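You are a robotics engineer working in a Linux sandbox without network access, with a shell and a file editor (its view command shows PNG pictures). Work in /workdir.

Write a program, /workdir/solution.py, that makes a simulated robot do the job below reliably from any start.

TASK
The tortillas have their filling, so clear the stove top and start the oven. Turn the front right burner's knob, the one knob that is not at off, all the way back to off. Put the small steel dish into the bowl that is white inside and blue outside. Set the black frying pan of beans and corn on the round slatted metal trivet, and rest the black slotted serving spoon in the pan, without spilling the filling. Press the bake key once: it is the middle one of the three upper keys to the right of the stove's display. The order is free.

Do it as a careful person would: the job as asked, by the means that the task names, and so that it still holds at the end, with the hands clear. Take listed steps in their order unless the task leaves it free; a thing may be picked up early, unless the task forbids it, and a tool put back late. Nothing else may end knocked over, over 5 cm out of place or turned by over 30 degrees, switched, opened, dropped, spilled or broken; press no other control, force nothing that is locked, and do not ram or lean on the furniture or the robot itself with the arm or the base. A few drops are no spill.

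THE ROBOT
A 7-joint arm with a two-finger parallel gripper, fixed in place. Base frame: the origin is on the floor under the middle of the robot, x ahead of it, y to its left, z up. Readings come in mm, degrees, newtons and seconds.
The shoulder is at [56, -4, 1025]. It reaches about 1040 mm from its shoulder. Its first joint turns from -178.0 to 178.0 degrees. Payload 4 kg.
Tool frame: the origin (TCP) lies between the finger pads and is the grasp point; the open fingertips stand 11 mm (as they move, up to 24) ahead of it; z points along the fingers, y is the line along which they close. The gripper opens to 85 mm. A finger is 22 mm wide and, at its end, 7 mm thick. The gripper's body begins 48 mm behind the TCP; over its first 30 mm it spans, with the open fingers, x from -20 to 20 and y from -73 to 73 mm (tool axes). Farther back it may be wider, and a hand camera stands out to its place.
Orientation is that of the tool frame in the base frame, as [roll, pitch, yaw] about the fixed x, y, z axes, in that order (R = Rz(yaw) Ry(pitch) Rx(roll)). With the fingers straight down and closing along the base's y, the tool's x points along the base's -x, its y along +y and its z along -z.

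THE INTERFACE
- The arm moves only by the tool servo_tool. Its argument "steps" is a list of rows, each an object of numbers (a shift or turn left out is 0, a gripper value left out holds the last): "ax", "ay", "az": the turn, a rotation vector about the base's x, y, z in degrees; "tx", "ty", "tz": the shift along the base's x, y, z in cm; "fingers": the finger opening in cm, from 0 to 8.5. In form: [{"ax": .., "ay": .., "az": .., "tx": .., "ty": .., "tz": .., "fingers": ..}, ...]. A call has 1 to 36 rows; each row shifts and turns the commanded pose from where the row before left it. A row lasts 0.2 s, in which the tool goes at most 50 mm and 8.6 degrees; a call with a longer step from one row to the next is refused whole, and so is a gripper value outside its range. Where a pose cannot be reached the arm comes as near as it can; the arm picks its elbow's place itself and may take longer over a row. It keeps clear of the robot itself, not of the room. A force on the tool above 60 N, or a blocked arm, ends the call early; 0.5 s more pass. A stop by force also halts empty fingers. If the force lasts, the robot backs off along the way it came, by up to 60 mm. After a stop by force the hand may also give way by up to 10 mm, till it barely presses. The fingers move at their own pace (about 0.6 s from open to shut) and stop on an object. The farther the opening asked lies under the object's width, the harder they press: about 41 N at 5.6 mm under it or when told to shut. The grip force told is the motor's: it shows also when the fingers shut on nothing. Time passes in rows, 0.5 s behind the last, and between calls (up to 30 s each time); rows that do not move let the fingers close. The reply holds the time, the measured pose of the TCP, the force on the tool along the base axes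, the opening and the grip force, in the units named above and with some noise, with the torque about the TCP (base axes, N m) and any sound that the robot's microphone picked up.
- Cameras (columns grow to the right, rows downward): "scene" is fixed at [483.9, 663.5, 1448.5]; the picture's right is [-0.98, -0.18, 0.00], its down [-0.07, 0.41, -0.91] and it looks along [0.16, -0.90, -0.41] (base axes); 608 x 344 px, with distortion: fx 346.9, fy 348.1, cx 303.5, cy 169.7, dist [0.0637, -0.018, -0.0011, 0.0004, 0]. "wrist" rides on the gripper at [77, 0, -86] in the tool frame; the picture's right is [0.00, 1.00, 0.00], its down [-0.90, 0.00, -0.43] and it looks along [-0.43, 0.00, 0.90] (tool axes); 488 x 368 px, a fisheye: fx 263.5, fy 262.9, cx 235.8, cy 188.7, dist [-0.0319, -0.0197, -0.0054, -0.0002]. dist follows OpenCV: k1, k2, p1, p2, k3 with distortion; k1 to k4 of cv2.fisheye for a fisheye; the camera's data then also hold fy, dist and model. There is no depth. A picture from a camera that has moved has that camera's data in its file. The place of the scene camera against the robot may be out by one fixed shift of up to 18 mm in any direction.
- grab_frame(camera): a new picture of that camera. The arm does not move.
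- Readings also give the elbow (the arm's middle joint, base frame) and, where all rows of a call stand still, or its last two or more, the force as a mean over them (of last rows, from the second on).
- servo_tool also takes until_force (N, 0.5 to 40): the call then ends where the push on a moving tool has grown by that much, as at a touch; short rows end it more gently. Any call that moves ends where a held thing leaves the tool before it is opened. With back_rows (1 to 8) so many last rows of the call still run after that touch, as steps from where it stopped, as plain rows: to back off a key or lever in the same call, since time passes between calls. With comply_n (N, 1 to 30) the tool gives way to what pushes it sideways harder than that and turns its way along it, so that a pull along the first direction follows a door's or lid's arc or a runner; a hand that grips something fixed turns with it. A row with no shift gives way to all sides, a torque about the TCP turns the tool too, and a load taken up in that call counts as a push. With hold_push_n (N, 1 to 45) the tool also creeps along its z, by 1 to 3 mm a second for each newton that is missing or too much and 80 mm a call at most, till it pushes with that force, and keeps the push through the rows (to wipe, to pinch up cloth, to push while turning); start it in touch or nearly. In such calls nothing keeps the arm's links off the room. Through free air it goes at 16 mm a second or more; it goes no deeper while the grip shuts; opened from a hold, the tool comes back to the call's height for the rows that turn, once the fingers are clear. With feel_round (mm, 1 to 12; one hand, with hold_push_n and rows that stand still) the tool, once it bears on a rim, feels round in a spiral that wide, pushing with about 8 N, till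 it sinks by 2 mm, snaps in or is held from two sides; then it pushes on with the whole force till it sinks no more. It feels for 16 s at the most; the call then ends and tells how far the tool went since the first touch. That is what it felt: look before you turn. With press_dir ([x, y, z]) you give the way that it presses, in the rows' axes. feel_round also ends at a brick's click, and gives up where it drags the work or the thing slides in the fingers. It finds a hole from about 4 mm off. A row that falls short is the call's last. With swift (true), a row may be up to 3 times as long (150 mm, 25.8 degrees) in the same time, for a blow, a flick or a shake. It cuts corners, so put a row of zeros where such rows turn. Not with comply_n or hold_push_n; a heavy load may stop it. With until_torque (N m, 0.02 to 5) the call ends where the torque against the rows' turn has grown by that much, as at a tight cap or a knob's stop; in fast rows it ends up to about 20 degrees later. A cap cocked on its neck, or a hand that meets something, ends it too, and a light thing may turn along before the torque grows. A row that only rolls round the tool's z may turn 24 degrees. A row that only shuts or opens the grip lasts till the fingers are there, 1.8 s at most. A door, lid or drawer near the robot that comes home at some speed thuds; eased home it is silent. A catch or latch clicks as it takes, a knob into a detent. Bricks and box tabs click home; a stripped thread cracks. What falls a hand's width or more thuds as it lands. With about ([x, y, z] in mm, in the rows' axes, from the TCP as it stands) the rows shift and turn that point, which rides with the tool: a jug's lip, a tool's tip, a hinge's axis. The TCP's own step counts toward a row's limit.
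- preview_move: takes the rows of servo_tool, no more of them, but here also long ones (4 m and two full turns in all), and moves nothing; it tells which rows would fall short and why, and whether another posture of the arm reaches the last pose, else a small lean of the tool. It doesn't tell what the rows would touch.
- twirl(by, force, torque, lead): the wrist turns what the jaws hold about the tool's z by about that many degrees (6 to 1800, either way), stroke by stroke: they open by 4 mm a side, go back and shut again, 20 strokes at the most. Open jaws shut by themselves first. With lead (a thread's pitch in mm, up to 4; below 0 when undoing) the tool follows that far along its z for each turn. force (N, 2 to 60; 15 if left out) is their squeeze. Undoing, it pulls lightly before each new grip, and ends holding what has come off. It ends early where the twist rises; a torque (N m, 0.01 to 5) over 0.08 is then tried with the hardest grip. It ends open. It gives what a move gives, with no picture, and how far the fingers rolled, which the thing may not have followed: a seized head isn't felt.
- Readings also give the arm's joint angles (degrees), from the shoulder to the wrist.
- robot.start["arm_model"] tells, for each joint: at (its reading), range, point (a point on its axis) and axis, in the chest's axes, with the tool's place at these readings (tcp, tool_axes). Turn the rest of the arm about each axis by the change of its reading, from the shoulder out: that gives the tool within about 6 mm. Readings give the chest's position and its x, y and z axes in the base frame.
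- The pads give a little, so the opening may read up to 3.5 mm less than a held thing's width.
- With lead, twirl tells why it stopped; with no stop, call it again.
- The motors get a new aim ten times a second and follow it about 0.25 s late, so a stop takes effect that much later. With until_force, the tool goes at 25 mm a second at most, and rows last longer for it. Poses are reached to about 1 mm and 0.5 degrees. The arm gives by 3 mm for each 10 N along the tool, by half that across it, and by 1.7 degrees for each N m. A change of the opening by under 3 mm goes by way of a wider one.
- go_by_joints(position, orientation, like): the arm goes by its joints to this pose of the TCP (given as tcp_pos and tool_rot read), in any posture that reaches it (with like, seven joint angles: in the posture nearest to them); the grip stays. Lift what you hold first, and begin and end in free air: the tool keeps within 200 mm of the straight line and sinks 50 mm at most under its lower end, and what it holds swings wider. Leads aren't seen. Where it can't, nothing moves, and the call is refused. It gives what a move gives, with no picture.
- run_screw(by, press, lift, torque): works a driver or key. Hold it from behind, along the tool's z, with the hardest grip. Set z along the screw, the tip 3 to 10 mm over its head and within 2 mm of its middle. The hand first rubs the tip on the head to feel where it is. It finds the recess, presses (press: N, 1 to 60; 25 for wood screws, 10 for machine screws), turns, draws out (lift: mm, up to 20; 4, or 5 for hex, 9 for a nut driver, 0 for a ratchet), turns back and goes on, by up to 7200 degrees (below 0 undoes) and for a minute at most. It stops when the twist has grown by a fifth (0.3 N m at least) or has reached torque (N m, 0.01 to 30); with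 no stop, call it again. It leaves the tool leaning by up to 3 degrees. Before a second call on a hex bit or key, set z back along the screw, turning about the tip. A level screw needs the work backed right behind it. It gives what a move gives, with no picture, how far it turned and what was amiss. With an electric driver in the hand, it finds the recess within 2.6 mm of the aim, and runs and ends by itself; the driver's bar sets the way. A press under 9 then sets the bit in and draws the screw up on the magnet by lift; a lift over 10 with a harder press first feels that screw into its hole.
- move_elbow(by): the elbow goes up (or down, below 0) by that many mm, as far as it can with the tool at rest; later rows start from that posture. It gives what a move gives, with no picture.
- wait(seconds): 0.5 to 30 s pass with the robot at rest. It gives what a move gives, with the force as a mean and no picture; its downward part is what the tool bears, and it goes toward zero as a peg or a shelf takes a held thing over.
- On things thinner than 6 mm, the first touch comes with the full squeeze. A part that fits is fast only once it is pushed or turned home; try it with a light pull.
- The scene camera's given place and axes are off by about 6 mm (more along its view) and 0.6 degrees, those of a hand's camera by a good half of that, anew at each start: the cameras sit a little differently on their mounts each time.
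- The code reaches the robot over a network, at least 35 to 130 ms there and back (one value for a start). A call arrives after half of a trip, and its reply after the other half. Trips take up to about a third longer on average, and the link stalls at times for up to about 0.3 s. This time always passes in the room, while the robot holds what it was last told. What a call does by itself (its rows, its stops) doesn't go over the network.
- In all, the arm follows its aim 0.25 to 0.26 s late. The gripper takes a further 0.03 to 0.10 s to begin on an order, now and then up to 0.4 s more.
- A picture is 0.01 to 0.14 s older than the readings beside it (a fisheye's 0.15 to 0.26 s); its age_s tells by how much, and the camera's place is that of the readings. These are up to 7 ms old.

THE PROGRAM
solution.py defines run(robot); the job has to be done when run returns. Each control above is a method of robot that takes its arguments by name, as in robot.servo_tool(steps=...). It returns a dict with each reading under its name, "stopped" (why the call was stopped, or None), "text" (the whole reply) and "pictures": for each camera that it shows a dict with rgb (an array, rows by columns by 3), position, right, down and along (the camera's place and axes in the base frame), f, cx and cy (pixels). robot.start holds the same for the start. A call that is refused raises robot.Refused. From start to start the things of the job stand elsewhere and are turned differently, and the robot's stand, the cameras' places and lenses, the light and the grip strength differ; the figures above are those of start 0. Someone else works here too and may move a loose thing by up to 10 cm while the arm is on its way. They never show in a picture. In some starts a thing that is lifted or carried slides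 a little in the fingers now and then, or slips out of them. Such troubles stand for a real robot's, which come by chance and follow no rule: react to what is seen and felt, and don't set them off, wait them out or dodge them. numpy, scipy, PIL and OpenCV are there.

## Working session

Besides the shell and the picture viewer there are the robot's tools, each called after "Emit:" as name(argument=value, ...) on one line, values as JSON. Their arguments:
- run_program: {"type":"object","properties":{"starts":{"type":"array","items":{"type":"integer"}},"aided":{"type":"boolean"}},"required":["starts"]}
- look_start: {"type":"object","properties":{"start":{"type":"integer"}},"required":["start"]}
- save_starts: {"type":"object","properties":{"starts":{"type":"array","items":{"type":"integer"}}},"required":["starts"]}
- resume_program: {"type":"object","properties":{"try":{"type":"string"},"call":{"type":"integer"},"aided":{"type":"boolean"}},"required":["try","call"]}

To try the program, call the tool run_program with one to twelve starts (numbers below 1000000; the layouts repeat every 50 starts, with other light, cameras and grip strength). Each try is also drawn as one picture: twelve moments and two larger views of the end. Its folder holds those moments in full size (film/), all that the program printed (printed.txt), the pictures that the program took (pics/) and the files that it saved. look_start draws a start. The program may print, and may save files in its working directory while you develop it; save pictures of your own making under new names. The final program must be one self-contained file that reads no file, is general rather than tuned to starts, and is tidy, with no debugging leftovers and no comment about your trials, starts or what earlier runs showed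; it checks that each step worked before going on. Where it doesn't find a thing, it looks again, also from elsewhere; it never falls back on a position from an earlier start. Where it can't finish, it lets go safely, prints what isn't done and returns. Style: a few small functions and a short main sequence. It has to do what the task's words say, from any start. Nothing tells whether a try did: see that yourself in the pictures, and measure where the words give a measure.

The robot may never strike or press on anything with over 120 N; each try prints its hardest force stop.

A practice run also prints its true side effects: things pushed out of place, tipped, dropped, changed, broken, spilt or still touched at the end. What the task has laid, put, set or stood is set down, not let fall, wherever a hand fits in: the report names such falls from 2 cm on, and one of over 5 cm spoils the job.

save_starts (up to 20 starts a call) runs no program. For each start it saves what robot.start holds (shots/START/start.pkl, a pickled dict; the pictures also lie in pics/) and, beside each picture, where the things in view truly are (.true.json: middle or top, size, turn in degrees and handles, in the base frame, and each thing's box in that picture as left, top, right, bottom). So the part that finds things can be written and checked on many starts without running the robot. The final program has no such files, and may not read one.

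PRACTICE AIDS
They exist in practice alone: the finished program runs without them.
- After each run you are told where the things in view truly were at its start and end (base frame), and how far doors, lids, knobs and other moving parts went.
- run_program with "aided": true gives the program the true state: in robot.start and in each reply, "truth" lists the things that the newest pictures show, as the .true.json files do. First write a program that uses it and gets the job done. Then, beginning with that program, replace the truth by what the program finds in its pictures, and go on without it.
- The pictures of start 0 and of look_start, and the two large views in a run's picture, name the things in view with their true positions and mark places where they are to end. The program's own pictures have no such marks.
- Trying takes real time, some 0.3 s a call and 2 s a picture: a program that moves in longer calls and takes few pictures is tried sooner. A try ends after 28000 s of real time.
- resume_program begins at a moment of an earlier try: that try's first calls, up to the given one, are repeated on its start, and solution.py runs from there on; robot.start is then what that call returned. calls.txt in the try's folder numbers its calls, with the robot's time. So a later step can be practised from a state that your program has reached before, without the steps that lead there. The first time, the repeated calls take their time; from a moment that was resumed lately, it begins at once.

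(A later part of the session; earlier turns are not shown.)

```bash
cd /workdir && ls && cat build.sh && cat src/a_core.py
```

```text
base.py
build.sh
cal.pkl
data.py
ev.py
exp.sh
explore1.py
explore2.py
explore3.py
explore4.py
kin.py
offline.py
pics
pix.py
rep.py
runs
sheet.py
shots
solution.py
src
start0
t.py
t2.py
tab.py
tab.txt
viz.py
x1.py
x2.py
x3.py
x4.py
xcommon.py
#!/bin/bash
# build.sh final | dev | truth
cd /workdir/src
case $1 in
final) cat a_core.py b_vision.py c_steps.py > ../solution.py;;
dev) cat a_core.py b_vision.py c_steps.py d_dev.py > ../solution.py;;
truth) cat a_core.py b_vision.py c_steps.py d_dev.py e_truth.py > ../solution.py;;
esac
python3 -c "compile(open('/workdir/solution.py').read(),'s','exec')"
"""Clear the stove top and start the oven.

Lengths are in mm and angles in degrees; poses are 4 x 4 matrices. Once the stove is found, all
places are in the kitchen frame: its origin is on the floor under the front right knob, x points
into the stove, y to the left and z up.
"""
import itertools

import cv2
import numpy as np
from scipy.ndimage import map_coordinates
from scipy.spatial import cKDTree
from scipy.spatial.transform import Rotation

X, Y, Z = np.eye(3)
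CAMERA = np.array([77.0, 0.0, -86.0])       # the wrist camera in the tool frame
CAMERA_TILT = 25.5
JOINT_TORQUES = np.array([35, 35, 35, 35, 8.1, 8.1, 8.1])      # N m that each joint can hold
COUNTER_Z, STOVE_Z, GRATE_Z = 915.0, 912.0, 946.0

# What stands in the kitchen, as boxes: x from, x to, y from, y to, z from, z to.
FURNITURE = np.array([
    [-122, 700, -2500, -120, 0, COUNTER_Z],
    [12, 700, -112, 625, 0, STOVE_Z],
    [-75, 12, -100, 610, 500, 792],         # oven handle and towel
    [-20, 12, 53, 540, 812, 864],           # the other knobs
    [56, 530, -66, 180, 900, GRATE_Z],
    [10, 515, 305, 620, 940, 975],          # baking sheet
    [56, 530, 330, 575, 900, GRATE_Z],
    [570, 700, -112, 625, 900, 1085],       # back panel
    [588, 700, -112, 625, 1085, 1205],
    [333, 400, -427, -287, 900, 1108],      # bag of cheese
    [400, 700, -545, -335, 900, 1115],      # toaster
    [385, 700, -810, -585, 900, 1345],      # blender
    [480, 700, -295, -150, 900, 1105],      # knife block
    [340, 700, -2500, -130, 1340, 2200],    # wall cupboards
    [680, 900, -2500, 2000, 0, 2500],       # wall
], float)


class Trouble(Exception):
    """A step did not work out."""


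# ---------------------------------------------------------------- geometry

def unit(v):
    return np.asarray(v, float) / np.linalg.norm(v, axis=-1, keepdims=True)


def heading(azimuth):
    a = np.radians(azimuth)
    return np.stack([np.cos(a), np.sin(a), np.zeros_like(a)], -1)


def azimuth_of(v):
    return np.degrees(np.arctan2(v[1], v[0]))


def wrap(angle):
    return (angle + 180) % 360 - 180


def shift(offset):
    pose = np.eye(4)
    pose[:3, 3] = offset
    return pose


def turn(axis, angle):
    pose = np.eye(4)
    pose[:3, :3] = Rotation.from_rotvec(unit(axis) * angle, degrees=True).as_matrix()
    return pose


def standing(place, azimuth):
    """The pose of a thing at that place, turned about the vertical."""
    return shift(place) @ turn(Z, azimuth)


def pointing(place, azimuth, tilt, roll=0.0):
    """A tool pose: fingers down, then swung up by tilt toward azimuth. At roll 0 the camera is on top."""
    return standing(place, azimuth) @ turn(Y, -tilt) @ turn(X, 180) @ turn(Z, roll)


def apply(pose, points):
    return np.asarray(points, float) @ np.swapaxes(pose[..., :3, :3], -1, -2) + pose[..., None, :3, 3].reshape(
        pose.shape[:-2] + (1,) * (pose.ndim > 2) + (3,))


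def difference(a, b):
    """The shift and the rotation vector that lead from pose a to pose b."""
    spin = Rotation.from_matrix(b[..., :3, :3] @ np.swapaxes(a[..., :3, :3], -1, -2))
    return b[..., :3, 3] - a[..., :3, 3], spin.as_rotvec(degrees=True)


def between(a, b, step, angle):
    """Evenly spaced poses after a, up to b. Both may be stacks of poses."""
    offset, spin = difference(a, b)
    count = int(np.ceil(max(np.linalg.norm(offset, axis=-1).max() / step,
                            np.linalg.norm(spin, axis=-1).max() / angle, 1e-3)))
    poses = []
    for part in np.arange(1, count + 1) / count:
        pose = a.copy()
        pose[..., :3, :3] = Rotation.from_rotvec(spin * part, degrees=True).as_matrix() @ a[..., :3, :3]
        pose[..., :3, 3] += offset * part
        poses.append(pose)
    return poses


def ring(radius, z, count=48):
    return heading(np.arange(count) * 360 / count) * radius + z * Z


def shell(profile, spacing=6.0):
    """Points on a round vessel, from its (radius, height) profile."""
    rings = [ring(r, z, int(2 * np.pi * r / spacing) + 1)
             for a, b in zip(profile, profile[1:])
             for r, z in np.linspace(a, b, int(np.hypot(*np.subtract(a, b)) / spacing) + 2)]
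    return np.vstack(rings)


def tip_reach(opening):
    """How far the fingertips stand ahead of the TCP."""
    return np.sqrt(57.5 ** 2 - (opening / 2 - 5.7) ** 2) - 33


def hand_balls(opening):
    """Balls (x, y, z, radius) in the tool frame that fill out the hand."""
    half, tip = opening / 2, tip_reach(opening)
    side = [[7, half + 4, tip - 4, 4], [-7, half + 4, tip - 4, 4], [6, half + 5, tip - 17, 6],
            [-6, half + 5, tip - 17, 6], [0, half + 8, tip - 32, 12], [0, half + 21, tip - 50, 12],
            [0, half / 2 + 43, tip - 68, 11], [0, 60, -70, 12], [9, half / 2 + 9, -45, 11],
            [-9, half / 2 + 9, -45, 11], [0, 6, -92, 42], [55, 25, -165, 25]]
    middle = [[0, 0, -118, 40], [0, 0, -165, 46], [0, 0, -215, 46], [0, 0, -265, 46],
              [80, 0, -94, 25], [55, 0, -125, 20]]
    return np.vstack([side, np.multiply(side, [1, -1, 1, 1]), middle])


# ---------------------------------------------------------------- the arm

class Arm:
    """The robot, with a model of its joints and of what is around it."""

    def __init__(self, robot):
        self.robot, self.reading = robot, robot.start
        self.to_base = np.eye(4)
        self.boxes = np.array([[100.0, 2000, -2000, 2000, 0, 1060]])    # kept clear till the stove is found
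        self.things = {}                                                # name: points on its surface
        self.way_out = []                                               # poses that lead back to free air
        self.taken_from = None                                          # the path by which a held thing was taken
        self.key_touched = False
        self.camera_error = np.zeros(3)
        self.aim = self.pose
        model = robot.start["arm_model"]
        chest = shift(robot.start["chest position"])
        chest[:3, :3] = np.transpose(robot.start["chest axes"])
        self.rest_angles, self.limits = np.array(model["at"]), np.array(model["range"])
        self.pivots = apply(chest, model["point"])
        self.axes = unit(np.array(model["axis"]) @ chest[:3, :3].T)
        self.rest_pose = shift(model["tcp"])
        self.rest_pose[:3, :3] = Rotation.from_matrix(np.transpose(model["tool_axes"])).as_matrix()
        self.rest_pose = chest @ self.rest_pose

    def work_in(self, kitchen):
        """From now on use the frame whose pose in the present frame is given."""
        self.to_base = self.to_base @ kitchen
        self.aim = np.linalg.inv(kitchen) @ self.aim
        self.boxes = FURNITURE

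    @property
    def pose(self):
        pose = shift(self.reading["tcp_pos"])
        pose[:3, :3] = Rotation.from_euler("xyz", self.reading["tool_rot"], degrees=True).as_matrix()
        return np.linalg.inv(self.to_base) @ pose

    @property
    def angles(self):
        return np.array(self.reading["joint angles"], float)

    @property
    def opening(self):
        return self.reading["gripper_width"]

    @property
    def shoulder(self):
        return apply(np.linalg.inv(self.to_base), self.pivots[1])

    def forget(self, *names):
        for name in names:
            self.things.pop(name, None)

    def bearing(self, place):
        return azimuth_of(np.asarray(place) - self.shoulder)

    # -------- kinematics and planning

    def forward(self, angles):
        """Tool poses, joint places and joint axes for a stack of postures."""
        chain = np.tile(np.linalg.inv(self.to_base), (len(angles), 1, 1))
        places, axes = [], []
        for pivot, axis, change in zip(self.pivots, self.axes, (angles - self.rest_angles).T):
            places.append(chain[:, :3, :3] @ pivot + chain[:, :3, 3])
            axes.append(chain[:, :3, :3] @ axis)
            chain[:, :3, :3] = chain[:, :3, :3] @ Rotation.from_rotvec(np.outer(change, axis), degrees=True).as_matrix()
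            chain[:, :3, 3] = places[-1] - chain[:, :3, :3] @ pivot
        return chain @ self.rest_pose, np.stack(places, 1), np.stack(axes, 1)

    def inverse(self, goals, angles, rounds):
        """Postures near the given ones that reach the goals, and by how much they miss them."""
        for _ in range(rounds):
            poses, places, axes = self.forward(angles)
            offset, spin = difference(poses, goals)
            error = np.hstack([offset / 300, np.radians(spin)])
            jacobian = np.concatenate([np.cross(axes, poses[:, None, :3, 3] - places) / 300, axes], 2)
            square = jacobian.transpose(0, 2, 1) @ jacobian + 5e-4 * np.eye(6)
            change = np.degrees(jacobian @ np.linalg.solve(square, error[..., None]))[..., 0]
            change /= np.maximum(1, np.abs(change).max(1, keepdims=True) / 25)
            angles = np.clip(angles + change, self.limits[:, 0] + 1, self.limits[:, 1] - 1)
        return angles, 300 * np.linalg.norm(error, axis=1)

    def gaps(self, centres, radii):
        """How far balls are from the furniture and from the loose things."""
        gap = np.full(centres.shape[:-1], 60.0) + radii
        for box in self.boxes:
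            out = np.maximum(box[0::2] - centres, centres - box[1::2])
            gap = np.minimum(gap, np.linalg.norm(np.maximum(out, 0), axis=-1) + np.minimum(out.max(-1), 0))
        if self.things:
            tree = cKDTree(np.vstack(list(self.things.values())))
            gap = np.minimum(gap, tree.query(centres, distance_upper_bound=90)[0])
        return gap - radii

    def hand_gaps(self, poses, balls):
        return self.gaps(apply(poses, balls[:, :3]), balls[:, 3])

    def arm_gaps(self, angles, balls):
        """The gaps of the forearm to the room, and of the hand to the robot's own column."""
        poses, places, _ = self.forward(angles)
        forearm = np.linspace(places[:, 3], places[:, 5], 5, axis=1)
        spots = np.concatenate([apply(poses, balls[:, :3]), forearm[:, -1:]], 1) - self.shoulder
        spots[..., 2] = np.maximum(spots[..., 2] - 30, 0)
        own = np.linalg.norm(spots, axis=-1) - np.append(balls[:, 3], 46) - 65
        return np.hstack([self.gaps(forearm, 60.0), own.min(1, keepdims=True)])

    def effort(self, angles, burden):
        """The largest share of a joint's strength that holds the arm and a burden (x, y, z on the tool, N)."""
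        poses, places, axes = self.forward(angles)
        weights = [(places[:, [1, 3]].mean(1), 23, 3), (places[:, [3, 5]].mean(1), 16, 5),
                   (apply(poses, [-155 * Z])[:, 0], 23, 7), (apply(poses, [burden[:3]])[:, 0], burden[3], 7)]
        torques = sum((np.cross(centre[:, None] - places, weight * Z) * axes).sum(2) * (np.arange(7) < joints)
                      for centre, weight, joints in weights)
        return (np.abs(torques) / 1000 / JOINT_TORQUES).max(1)

    @staticmethod
    def crowding(gaps):
        """A cost that rises steeply as gaps close."""
        return np.exp(-np.maximum(gaps, -60) / 6).sum(-1)

    def plan(self, paths, opening, costs=0.0, held=(), burdens=None):
        """Choose among paths (lists of poses) the one that the arm follows best.

        held are balls that ride with the tool, burdens what it bears at each pose of a path.
        Returns the path's number and the posture in which to begin it.
        """
        balls = np.vstack([hand_balls(opening), np.reshape(held, (-1, 4))])
        legs = np.swapaxes(paths, 0, 1)
        burdens = np.zeros((len(legs), 4)) if burdens is None else burdens
        stations = [(legs[0], burdens[0])]
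        for a, b, burden in zip(legs, legs[1:], burdens[1:]):
            stations += [(poses, burden) for poses in between(a, b, 35, 10)]
        gaps = np.min([self.hand_gaps(poses, balls) for poses, _ in stations], 0)
        costs = costs + 10 * self.crowding(gaps)
        order = [i for i in np.argsort(costs) if gaps[i].min() > -2]
        best = (np.inf, None, None)
        for first in range(0, len(order), 30):
            if costs[order[first]] + 30 > best[0]:
                break
            seeds = self.seeds(legs[0][order[first]], bool(np.any(burdens)))
            found = self.best_posture(order[first:first + 30], seeds, stations, costs, balls)
            best = min(best, found, key=lambda choice: choice[0])
        if best[1] is None:
            raise Trouble("the arm finds no free way there")
        return best[1], best[2]

    def seeds(self, pose, laden):
        """Postures to search from. For a load, the elbow may lie out to the side, which spares the wrist."""
        ahead = azimuth_of(apply(self.to_base, pose[:3, 3]) - self.pivots[0])
        arms = [(0, 30, 0, 80), (-35, 30, -35, 80), (35, 30, 35, 80)] + [(-70, 70, -80, 120), (70, 70, 80, 120)] * laden
        return [self.angles] + [[ahead + a1, a2, a3, a4, a5, a6, a7] for a1, a2, a3, a4 in arms
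                                for a5, a6 in ((0, 60), (0, -50), (-70, 60), (70, 60)) for a7 in (-110, 0, 110)]

    def best_posture(self, numbers, seeds, stations, costs, balls):
        """Follow the numbered paths from several postures; gives the best cost, number and posture."""
        number = np.repeat(numbers, len(seeds))
        start, miss = self.inverse(stations[0][0][number], np.tile(seeds, (len(numbers), 1)), 25)
        number, start = number[miss < 2], start[miss < 2]
        angles, strain = start, np.zeros(len(start))
        for poses, burden in stations:
            if not len(number):
                break
            reached, miss = self.inverse(poses[number], angles, 5)
            gaps, effort = self.arm_gaps(reached, balls), self.effort(reached, burden)
            room = np.minimum(reached - self.limits[:, 0], self.limits[:, 1] - reached)
            jump = np.abs(reached - angles).max(1)
            strain = np.maximum(strain, 10 * self.crowding(gaps) + 60 * np.exp(-room / 8).sum(1)
                                + 600 * np.maximum(effort - 0.9, 0) + np.maximum(jump - 15, 0)
                                + np.maximum(-10 - reached[:, 1], 0) + 0.2 * np.abs(reached[:, 2])
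                                + 8 * (reached[:, 5] < 10))
            good = (miss < 2) & (gaps.min(1) > 0) & (effort < 0.99)
            number, start, angles, strain = number[good], start[good], reached[good], strain[good]
        if not len(number):
            return np.inf, None, None
        total = costs[number] + strain + 0.05 * np.abs(start - self.angles).max(1)
        return total.min(), number[total.argmin()], start[total.argmin()]

    def joint_path(self, goal, balls):
        """Postures from the present one to the goal, with a detour where the straight way is tight."""
        start = self.angles
        detours = np.random.default_rng(0).normal(size=(120, 7)) * [15, 20, 15, 20, 20, 30, 15]
        detours[0] = 0
        part = np.linspace(0, 1, 25)[:, None, None]
        ways = start + part * (goal - start) + np.sqrt(np.sin(np.pi * part).clip(0)) * detours
        ways = np.clip(ways, self.limits[:, 0], self.limits[:, 1])
        gaps = np.array([np.hstack([self.hand_gaps(self.forward(angles)[0], balls), self.arm_gaps(angles, balls)])
                         for angles in ways[1:-1]])
        tools = np.array([self.forward(angles)[0][:, :3, 3] for angles in ways])
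        length = np.linalg.norm(np.diff(tools, axis=0), axis=2).sum(0)
        best = np.argmin(self.crowding(gaps - 25).sum(0) + 0.03 * np.linalg.norm(detours, axis=1) + 0.01 * length)
        if gaps[:, best].min() < 0:
            raise Trouble("the arm finds no free way there")
        return ways[:, best]

    # -------- moving

    def travel(self, pose, posture, held=()):
        """Go through free air to a pose, arriving in the given posture."""
        way = self.joint_path(posture, np.vstack([hand_balls(self.opening), np.reshape(held, (-1, 4))]))
        poses, last = [*self.forward(way[:-1])[0], pose], 0
        for number, angles in enumerate(way):
            if number == len(way) - 1 or (np.abs(angles - way[last]).max() > 28 and np.abs(angles - posture).max() > 10):
                try:
                    self.go_by_joints(poses[number], angles)
                except self.robot.Refused:
                    self.move(*poses[last + 1:number + 1])
                last = number

    def go_by_joints(self, pose, posture):
        goal = self.to_base @ pose
        self.reading = self.robot.go_by_joints(
            position=goal[:3, 3].tolist(), like=posture.tolist(),
            orientation=Rotation.from_matrix(goal[:3, :3]).as_euler("xyz", degrees=True).tolist())
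        self.aim = self.pose if self.reading["stopped"] else pose
        if self.reading["stopped"]:
            raise Trouble(f"a move was stopped: {self.reading['stopped']}")

    def begin(self, paths, opening, costs=0.0, held=()):
        """Choose one of the paths, go to its first pose and return its number."""
        number, posture = self.plan(paths, opening, costs, held)
        self.travel(paths[number][0], posture, held)
        return number

    def servo(self, **orders):
        try:
            self.reading = self.robot.servo_tool(**orders)
        except self.robot.Refused as refusal:
            self.load()
            self.aim = self.pose
            raise Trouble(f"a move was refused: {refusal}") from None

    def move(self, *goals, step=30.0, angle=6.0, touch=None):
        """Go in straight lines through the goals. With touch (N), stop at one and return True."""
        rows, last = [], self.aim
        for goal in goals:
            for pose in between(last, goal, step, angle):
                offset, spin = difference(self.to_base @ last, self.to_base @ pose)
                rows.append(dict(zip(("tx", "ty", "tz", "ax", "ay", "az"), np.append(offset / 10, spin).tolist())))
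                last = pose
        for first in range(0, len(rows), 36):
            self.servo(steps=rows[first:first + 36], **({"until_force": touch} if touch else {}))
            stopped = self.reading["stopped"]
            if stopped or "out of reach" in self.reading["text"]:
                self.aim = self.pose
                if touch and stopped and "as much as was asked" in stopped:
                    return True
                raise Trouble(f"a move was stopped: {stopped or 'out of reach'}")
        self.aim = last
        return False

    def press(self, direction, force):
        """Creep forward till the tool pushes with that force. Returns the sounds heard."""
        self.servo(steps=[{"tx": 0}] * 9, hold_push_n=force, press_dir=(self.to_base[:3, :3] @ direction).tolist())
        self.aim = self.pose
        return self.reading.get("heard", "")

    def grip(self, opening):
        self.servo(steps=[{"fingers": opening / 10}])

    def load(self):
        """The mean force and moment on the resting tool."""
        self.reading = self.robot.wait(seconds=0.6)
        spin = self.to_base[:3, :3]
        return np.array(self.reading["force"]) @ spin, np.array(self.reading["moment"]) @ spin

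    def picture(self, camera="wrist"):
        data = self.robot.grab_frame(camera=camera)["pictures"][camera]
        error = self.pose[:3, :3] @ self.camera_error if camera == "wrist" else np.zeros(3)
        return View(data, np.linalg.inv(self.to_base), error)
```

```bash
cd /workdir && cat src/b_vision.py
```

```text
# ---------------------------------------------------------------- seeing

class View:
    """A picture with its camera, placed in the working frame."""

    def __init__(self, data, frame, error):
        self.data = data
        self.position = apply(frame, data["position"]) + error
        self.axes = np.array([data["right"], data["down"], data["along"]]) @ frame[:3, :3].T
        red, green, blue = np.log(cv2.GaussianBlur(data["rgb"].astype(np.float32), (0, 0), 0.7) + 12).transpose(2, 0, 1)
        self.white = np.minimum(np.minimum(red, green), blue)
        self.blue = blue - np.maximum(red, green)
        self.hidden = np.zeros(red.shape, np.uint8)

    def project(self, points):
        """The columns and rows of points; NaN beyond the rim of the lens."""
        x, y, z = np.moveaxis(((points - self.position) @ self.axes.T).astype(np.float32), -1, 0)
        off_axis = np.hypot(x, y) + 1e-6
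        angle, k = np.arctan2(off_axis, z), self.data["dist"]
        if self.data["model"] == "fisheye":
            radius = angle * np.polyval([k[3], k[2], k[1], k[0], 1], angle ** 2)
        else:
            radius = np.tan(angle) * np.polyval([k[4], k[1], k[0], 1], np.tan(angle) ** 2)
        scale = np.where(angle < 1.03, radius / off_axis, np.nan)
        return self.data["cx"] + self.data["f"] * x * scale, self.data["cy"] + self.data["fy"] * y * scale

    def sample(self, image, points):
        """An image's values where the points appear; NaN where they are out of sight."""
        columns, rows = np.nan_to_num(self.project(points), nan=-9)
        return map_coordinates(np.where(self.hidden, np.nan, image), [rows, columns], order=1, cval=np.nan)

    def hide(self, pose, balls):
        """Leave out the part of the picture that balls at that pose cover."""
        for centre, radius in zip(apply(pose, balls[:, :3]), balls[:, 3]):
            across = unit(np.cross(centre - self.position, self.axes[0]))
            outline = centre + ring(radius + 2, 0, 12)[:, :2] @ [across, np.cross(across, unit(centre - self.position))]
            pixels = np.transpose(self.project(outline))
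            pixels = pixels[np.isfinite(pixels[:, 0])]
            if len(pixels) > 2:
                cv2.fillConvexPoly(self.hidden, pixels.round().astype(np.int32), 1)


def edge(corners, normal, spacing):
    """Points along a line, each with the direction in which the picture brightens."""
    lines = [np.linspace(a, b, int(np.linalg.norm(np.subtract(b, a)) / spacing) + 2) for a, b in zip(corners, corners[1:])]
    return np.array([[point, normal] for point in np.vstack(lines)], float)


def rim(radius, z, count):
    """The edge of a dark disc."""
    return np.stack([ring(radius, z, count), ring(1, 0, count)], 1)


def mirrored(edges):
    return np.vstack([edges, edges * [1, -1, 1]])


def outline(profile, spacing):
    """The edge of a dark thing that lies along x, from its (x, half width, z) profile."""
    return mirrored(np.vstack([edge([a, b], unit(np.cross(Z, np.subtract(b, a))), spacing)[1:]
                               for a, b in zip(profile, profile[1:])]))


def stripe(middle, along, across, count):
    """Both edges of a dark line, from half its length and half its width."""
    return np.array([[point + side, unit(side)] for point in np.linspace(middle - along, middle + along, count)
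                     for side in (across, -across)])


def placed(places, points):
    """A model's points for each of several places (x, y, z, azimuth)."""
    ahead, left = heading(places[:, None, 3]), heading(places[:, None, 3] + 90)
    return places[:, None, :3] + points[:, :1] * ahead + points[:, 1:2] * left + points[:, 2:] * Z


def grid(centre, spans, steps):
    counts = np.round(np.divide(spans, np.maximum(steps, 1e-9)))
    ranges = [middle + step * np.arange(-count, count + 1) for middle, step, count in zip(centre, steps, counts)]
    return np.stack(np.meshgrid(*ranges), -1).reshape(-1, len(ranges))


class Pattern:
    """The edges by which a thing is known: they show as a rise of about contrast within gap to each side."""

    def __init__(self, edges, gap, contrast, channel="white", either_way=False):
        self.edges, self.gap, self.contrast = np.vstack(edges), gap, contrast
        self.channel, self.either_way = channel, either_way

    def clarity(self, view, places, gap=0.0):
        """How clearly the edges show at each place, up to 1. Those out of sight count as half missing."""
        image, scores = getattr(view, self.channel), []
        points, across = self.edges[:, 0], max(gap, self.gap) * self.edges[:, 1]
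        for some in np.array_split(places, len(places) // 4000 + 1):
            rise = view.sample(image, placed(some, points + across)) - view.sample(image, placed(some, points - across))
            rise = np.tanh((np.abs(rise) if self.either_way else rise) / self.contrast)
            scores.append(2 * np.nansum(rise, 1) / (len(points) + np.isfinite(rise).sum(1)))
        return np.concatenate(scores)

    def fit(self, view, places, steps):
        """Refine the best few of the places, from the given steps down. Gives the best place and its clarity."""
        steps, found = np.array(steps, float), [(np.zeros(4), -1.0)]
        coarse = max(*steps[:3], self.gap)
        scores = self.clarity(view, places, coarse)
        for _ in range(min(4, len(places))):
            place = places[scores.argmax()]
            scores[np.all(np.abs(places - place) <= 3 * steps, axis=1)] = -1
            for part in 0.5 ** np.arange(1, 4 + np.log2(coarse / self.gap)):
                nearby = grid(place, 2 * part * steps, part * steps)
                rated = self.clarity(view, nearby, part * coarse)
                place = nearby[rated.argmax()]
            found.append((place, rated.max()))
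        return max(found, key=lambda choice: choice[1])


# ---------------------------------------------------------------- what the things look like

KNOB = np.array([0.0, 0.0, 838.0])           # where the knob's bar rises from its disc
KNOB_UP, KNOB_OUT = unit([0.13, 0, 0.99]), unit([-0.99, 0, 0.13])
KEY = np.array([588.0, 190.0, 1144.0])
KEY_AXIS = unit([0.98, 0, -0.21])
KEY_UP = np.cross(KEY_AXIS, Y)

# Vessels are (radius, height) profiles, handles are rows of balls (x, y, z, radius).
DISH_R, DISH_H = 42.0, 23.0
DISH = [(0, 0), (26, 0), (35, 10), (DISH_R, DISH_H)]
BOWL_R, BOWL_H = 72.0, 67.0
BOWL = [(0, 8), (27, 8), (44, 19), (57, 34), (66, 51), (BOWL_R, BOWL_H)]
TRIVET_R, TRIVET_H = 90.0, 18.0
PAN_R, PAN_H = 156.0, 49.5
PAN = [(0, 15), (115, 15), (140, 25), (PAN_R, PAN_H)]
HANDLE = np.array([[168, 0, 50, 10], [183, 0, 62, 10], [208, 0, 74, 12], [233, 0, 81, 13], [258, 0, 87, 14],
                   [283, 0, 92, 15], [308, 0, 96, 16], [328, 0, 98, 16], [345, 0, 99, 14]], float)
SPOON = np.array([[-160, 0, 7, 12], [-130, 0, 12, 13], [-100, 0, 16, 13], [-70, 0, 21, 12], [-40, 0, 25, 8],
                  [-10, 0, 28, 7], [20, 0, 29, 7], [50, 0, 27, 7], [85, 0, 13, 14], [120, -25, 12, 16],
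                  [120, 25, 12, 16], [155, 0, 12, 17]], float)
BURNER = np.array([180.0, 53.0, GRATE_Z])

STOVE = Pattern([edge([[-122, -135, 910], [-122, -800, 910]], X, 25),           # the counter's front
                 edge([[-115, -124, 908], [500, -124, 908]], -Y, 30),           # its end at the stove
                 edge([[60, 304, 959], [470, 304, 959]], -Y, 30),               # the baking sheet
                 edge([[13, 350, 968], [13, 570, 968]], -X, 25),
                 edge([[330, -58, 924], [490, -58, 924]], -Y, 30),              # the right grate
                 edge([[330, 173, 935], [490, 173, 935]], Y, 30)], 2.5, 0.5)
STOVE_WITH_PAN = Pattern([STOVE.edges[::2], rim(PAN_R, PAN_H, 24) + [BURNER, 0 * Z]], 5, 0.5)
DISPLAY = Pattern([edge([middle - half, middle + half], normal, 3) for middle, half, normal in (    # from the bake key
    (67.5 * Y + 15 * KEY_UP, 26 * Y, KEY_UP), (67.5 * Y - 11 * KEY_UP, 26 * Y, -KEY_UP),
    (39 * Y + 2 * KEY_UP, 11 * KEY_UP, -Y), (96 * Y + 2 * KEY_UP, 11 * KEY_UP, Y))], 1, 0.8)
POINTER = stripe(23 * KNOB_OUT + 11.5 * KNOB_UP, 5.5 * KNOB_UP, 1.2 * Y, 12)
KNOB_PANEL = Pattern([POINTER + [77.2 * Y, 0 * Y],                              # the next knob and two seams
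                      stripe(-13 * KNOB_OUT + 41 * KNOB_UP, 16 * Y, 1.4 * KNOB_UP, 9),
                      stripe(-13 * KNOB_OUT - 30.5 * KNOB_UP - 48 * Y, 12 * Y, 2.5 * KNOB_UP, 7)], 1.2, 0.2)
DISH_DISC = Pattern([rim(DISH_R, DISH_H, 48)], 3, 0.15)
DISH_RIM = Pattern([rim(DISH_R, DISH_H, 72)], 1.5, 0.15, either_way=True)
BOWL_OUTSIDE = Pattern([np.roll(rim(BOWL_R - 1, BOWL_H, 72), 16, 0)[:33]], 1.5, 0.15, "blue")
TRIVET_RIM = Pattern([rim(TRIVET_R, TRIVET_H - 6, 48)], 2, 0.5)
PAN_RIM = Pattern([rim(PAN_R, PAN_H, 48)], 4, 0.8)
PAN_GRIP = Pattern([outline([[200, 13, 67], [258, 14.5, 84], [310, 16, 94], [345, 15, 95], [357, 5, 95]], 8)], 4, 0.8)
WHOLE_PAN = Pattern([rim(PAN_R, PAN_H, 72), PAN_GRIP.edges], 2, 0.8)
SPOON_HEAD = Pattern([rim(42, 16, 24)], 8, 0.5)
WHOLE_SPOON = Pattern([outline([                                                # from the middle of its head
    [-292, 3, 4], [-285, 11, 4], [-250, 13, 7], [-215, 12.5, 11], [-175, 10, 17], [-162, 6.5, 20], [-75, 6, 24],
    [-54, 9, 18], [-35, 26, 16], [-15, 36.5, 16], [8, 40, 16], [30, 35, 16], [45, 22, 17], [53, 2, 17]], 15)], 2, 0.5)


def finger_balls(opening):
    """The hand's balls that show in the wrist camera's pictures."""
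    balls = hand_balls(opening)
    return np.vstack([balls[(balls[:, 0] < 20) & (balls[:, 2] > -100)] + [0, 0, 0, 2], [0, 0, -70, 30]])


def fingertips(opening):
    """The outline of the finger pads as the wrist camera sees them, in the tool frame."""
    half, tip = opening / 2, tip_reach(opening) - 1
    return Pattern([mirrored(edge([[7.7, half, tip], [-13.3, half, tip], [-13.3, half, tip - 30]], -Y, 2.5)),
                    mirrored(edge([[8.7, half + 1, tip], [8.7, half + 5.5, tip]], unit([1, 0, 1]), 0.6)),
                    mirrored(edge([[8.7, half + 6.5, tip - 1], [8.7, half + 6.5, tip - 5]], Y, 2))], 0.5, 0.5)


def note_pan(arm, pan):
    arm.things["pan"] = apply(pan, shell(PAN, 8))
    arm.things["handle"] = apply(pan, np.vstack([ball[:3] + ring(ball[3], z, 12) for ball in HANDLE for z in (-7, 7)]))


# ---------------------------------------------------------------- spotting things in a picture

def worktop(near, reach, step):
    """Places on the stove top and the counter."""
    places = grid([*near[:2], 0, 0], [reach, reach, 0, 0], [step, step, 0, 0])
    places[:, 2] = np.where(places[:, 1] > -122, STOVE_Z, COUNTER_Z)
    return places[(places[:, 0] > -122) & (places[:, 0] < 560) & (places[:, 1] > -1100) & (places[:, 1] < 620)]


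def turned(places, step):
    return (places[:, None] + np.outer(np.arange(-180, 180, step), [0, 0, 0, 1])).reshape(-1, 4)


def pose_if_clear(place, score, least):
    return standing(place[:3], place[3]) if score > least else None


def light_inside(view, places, radius, z):
    """Those places where nothing within the ring is much darker than what is round it."""
    inside = view.sample(view.white, placed(places, np.vstack([ring(part * radius, z, 8) for part in (0.3, 0.6, 0.8)])))
    outside = view.sample(view.white, placed(places, ring(1.4 * radius, z, 12)))
    dark = inside < np.sort(np.nan_to_num(outside), 1)[:, -4:-3] - 1
    return places[(dark.sum(1) < 2) & (np.isfinite(inside).sum(1) > 10)]


def spot_stove(view):
    """From anywhere before it; only roughly."""
    steps = [20, 20, 0, 3]
    return pose_if_clear(*STOVE_WITH_PAN.fit(view, grid([400, 0, 0, 0], [300, 450, 0, 90], steps), steps), 0.4)


def measure_stove(view):
    steps = [5, 5, 0, 1]
    return pose_if_clear(*STOVE.fit(view, grid([0, 0, 0, 0], [40, 40, 0, 6], steps), steps), 0.45)


def spot_dish(view, near, reach):
    place, score = DISH_DISC.fit(view, light_inside(view, worktop(near, reach, 5), DISH_R, DISH_H), [5, 5, 0, 0])
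    steps = [1, 1, 0, 0]
    return pose_if_clear(DISH_RIM.fit(view, grid(place, [9, 9, 0, 0], steps), steps)[0], score, 0.5)


def spot_bowl(view, near, reach):
    """Goes by the blue outside under the near half of its rim."""
    places = light_inside(view, worktop(near, reach, 4), BOWL_R, BOWL_H)
    places[:, 3] = azimuth_of((view.position - places[:, :3]).T)
    return pose_if_clear(*BOWL_OUTSIDE.fit(view, places, [4, 4, 0, 0]), 0.4)


def spot_trivet(view, near, reach):
    return pose_if_clear(*TRIVET_RIM.fit(view, worktop(near, reach, 6), [6, 6, 0, 0]), 0.5)


def spot_spoon(view, near, reach):
    places = worktop(near, reach + 120, 6)
    heads = places[np.argsort(-SPOON_HEAD.clarity(view, places))[:150]]
    place, score = WHOLE_SPOON.fit(view, turned(heads, 2), [6, 6, 0, 2])
    place[:3] -= 120 * heading(place[3])
    return pose_if_clear(place, score, 0.5)


def spot_pan(view, near, reach):
    places = worktop(near, reach, 10)
    places[:, 2] = np.where(places[:, 1] > -70, GRATE_Z, COUNTER_Z + TRIVET_H)
    place, _ = PAN_RIM.fit(view, places, [10, 10, 0, 0])
    place, grip = PAN_GRIP.fit(view, turned(place[None], 1), [0, 0, 0, 1])
    place, score = WHOLE_PAN.fit(view, place[None], [3, 3, 6, 1])
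    return pose_if_clear(place, min(score, grip), 0.35)


def spot_key(view):
    steps = [3, 3, 0, 0]
    return pose_if_clear(*DISPLAY.fit(view, grid([*KEY, 0], [25, 25, 0, 0], steps), steps), 0.6)


def spot_knob(view):
    """The knob's place and how far it is turned from off, or None."""
    steps, angles = [1, 1, 0, 0], np.arange(-10, 190, 0.5)
    place, score = KNOB_PANEL.fit(view, grid([*KNOB, 0], [12, 12, 0, 0], steps), steps)
    scores = [Pattern([apply(turn(KNOB_OUT, angle), POINTER)], 1.2, 0.3).clarity(view, place[None])[0] for angle in angles]
    return (place[:3], angles[np.argmax(scores)]) if min(score, max(scores)) > 0.25 else None


HOOK = np.array([257.0, 0.0, 87.0])
HOOKED, LOOSE, GIVE = 37.0, 62.0, 5.5
PAN_MIDDLE, PAN_WEIGHT = np.array([38.0, 0.0, 25.0]), 16.0
SPOON_GRIP = np.array([-10.0, 0.0, 28.0])
SPOON_AT_REST = shift([35, 0, 22]) @ turn(Y, 4) @ shift([-120, 0, 0])
DISH_PLACES = [[400, 250, 920], [200, 240, 920], [100, -300, 920], [100, -620, 920]]
SPOON_PLACES = [[200, -470, 920], [60, -400, 920], [150, -680, 920], [330, 100, 930]]
TRIVET_PLACES = [[30, -370, 920], [60, -570, 920]]
```

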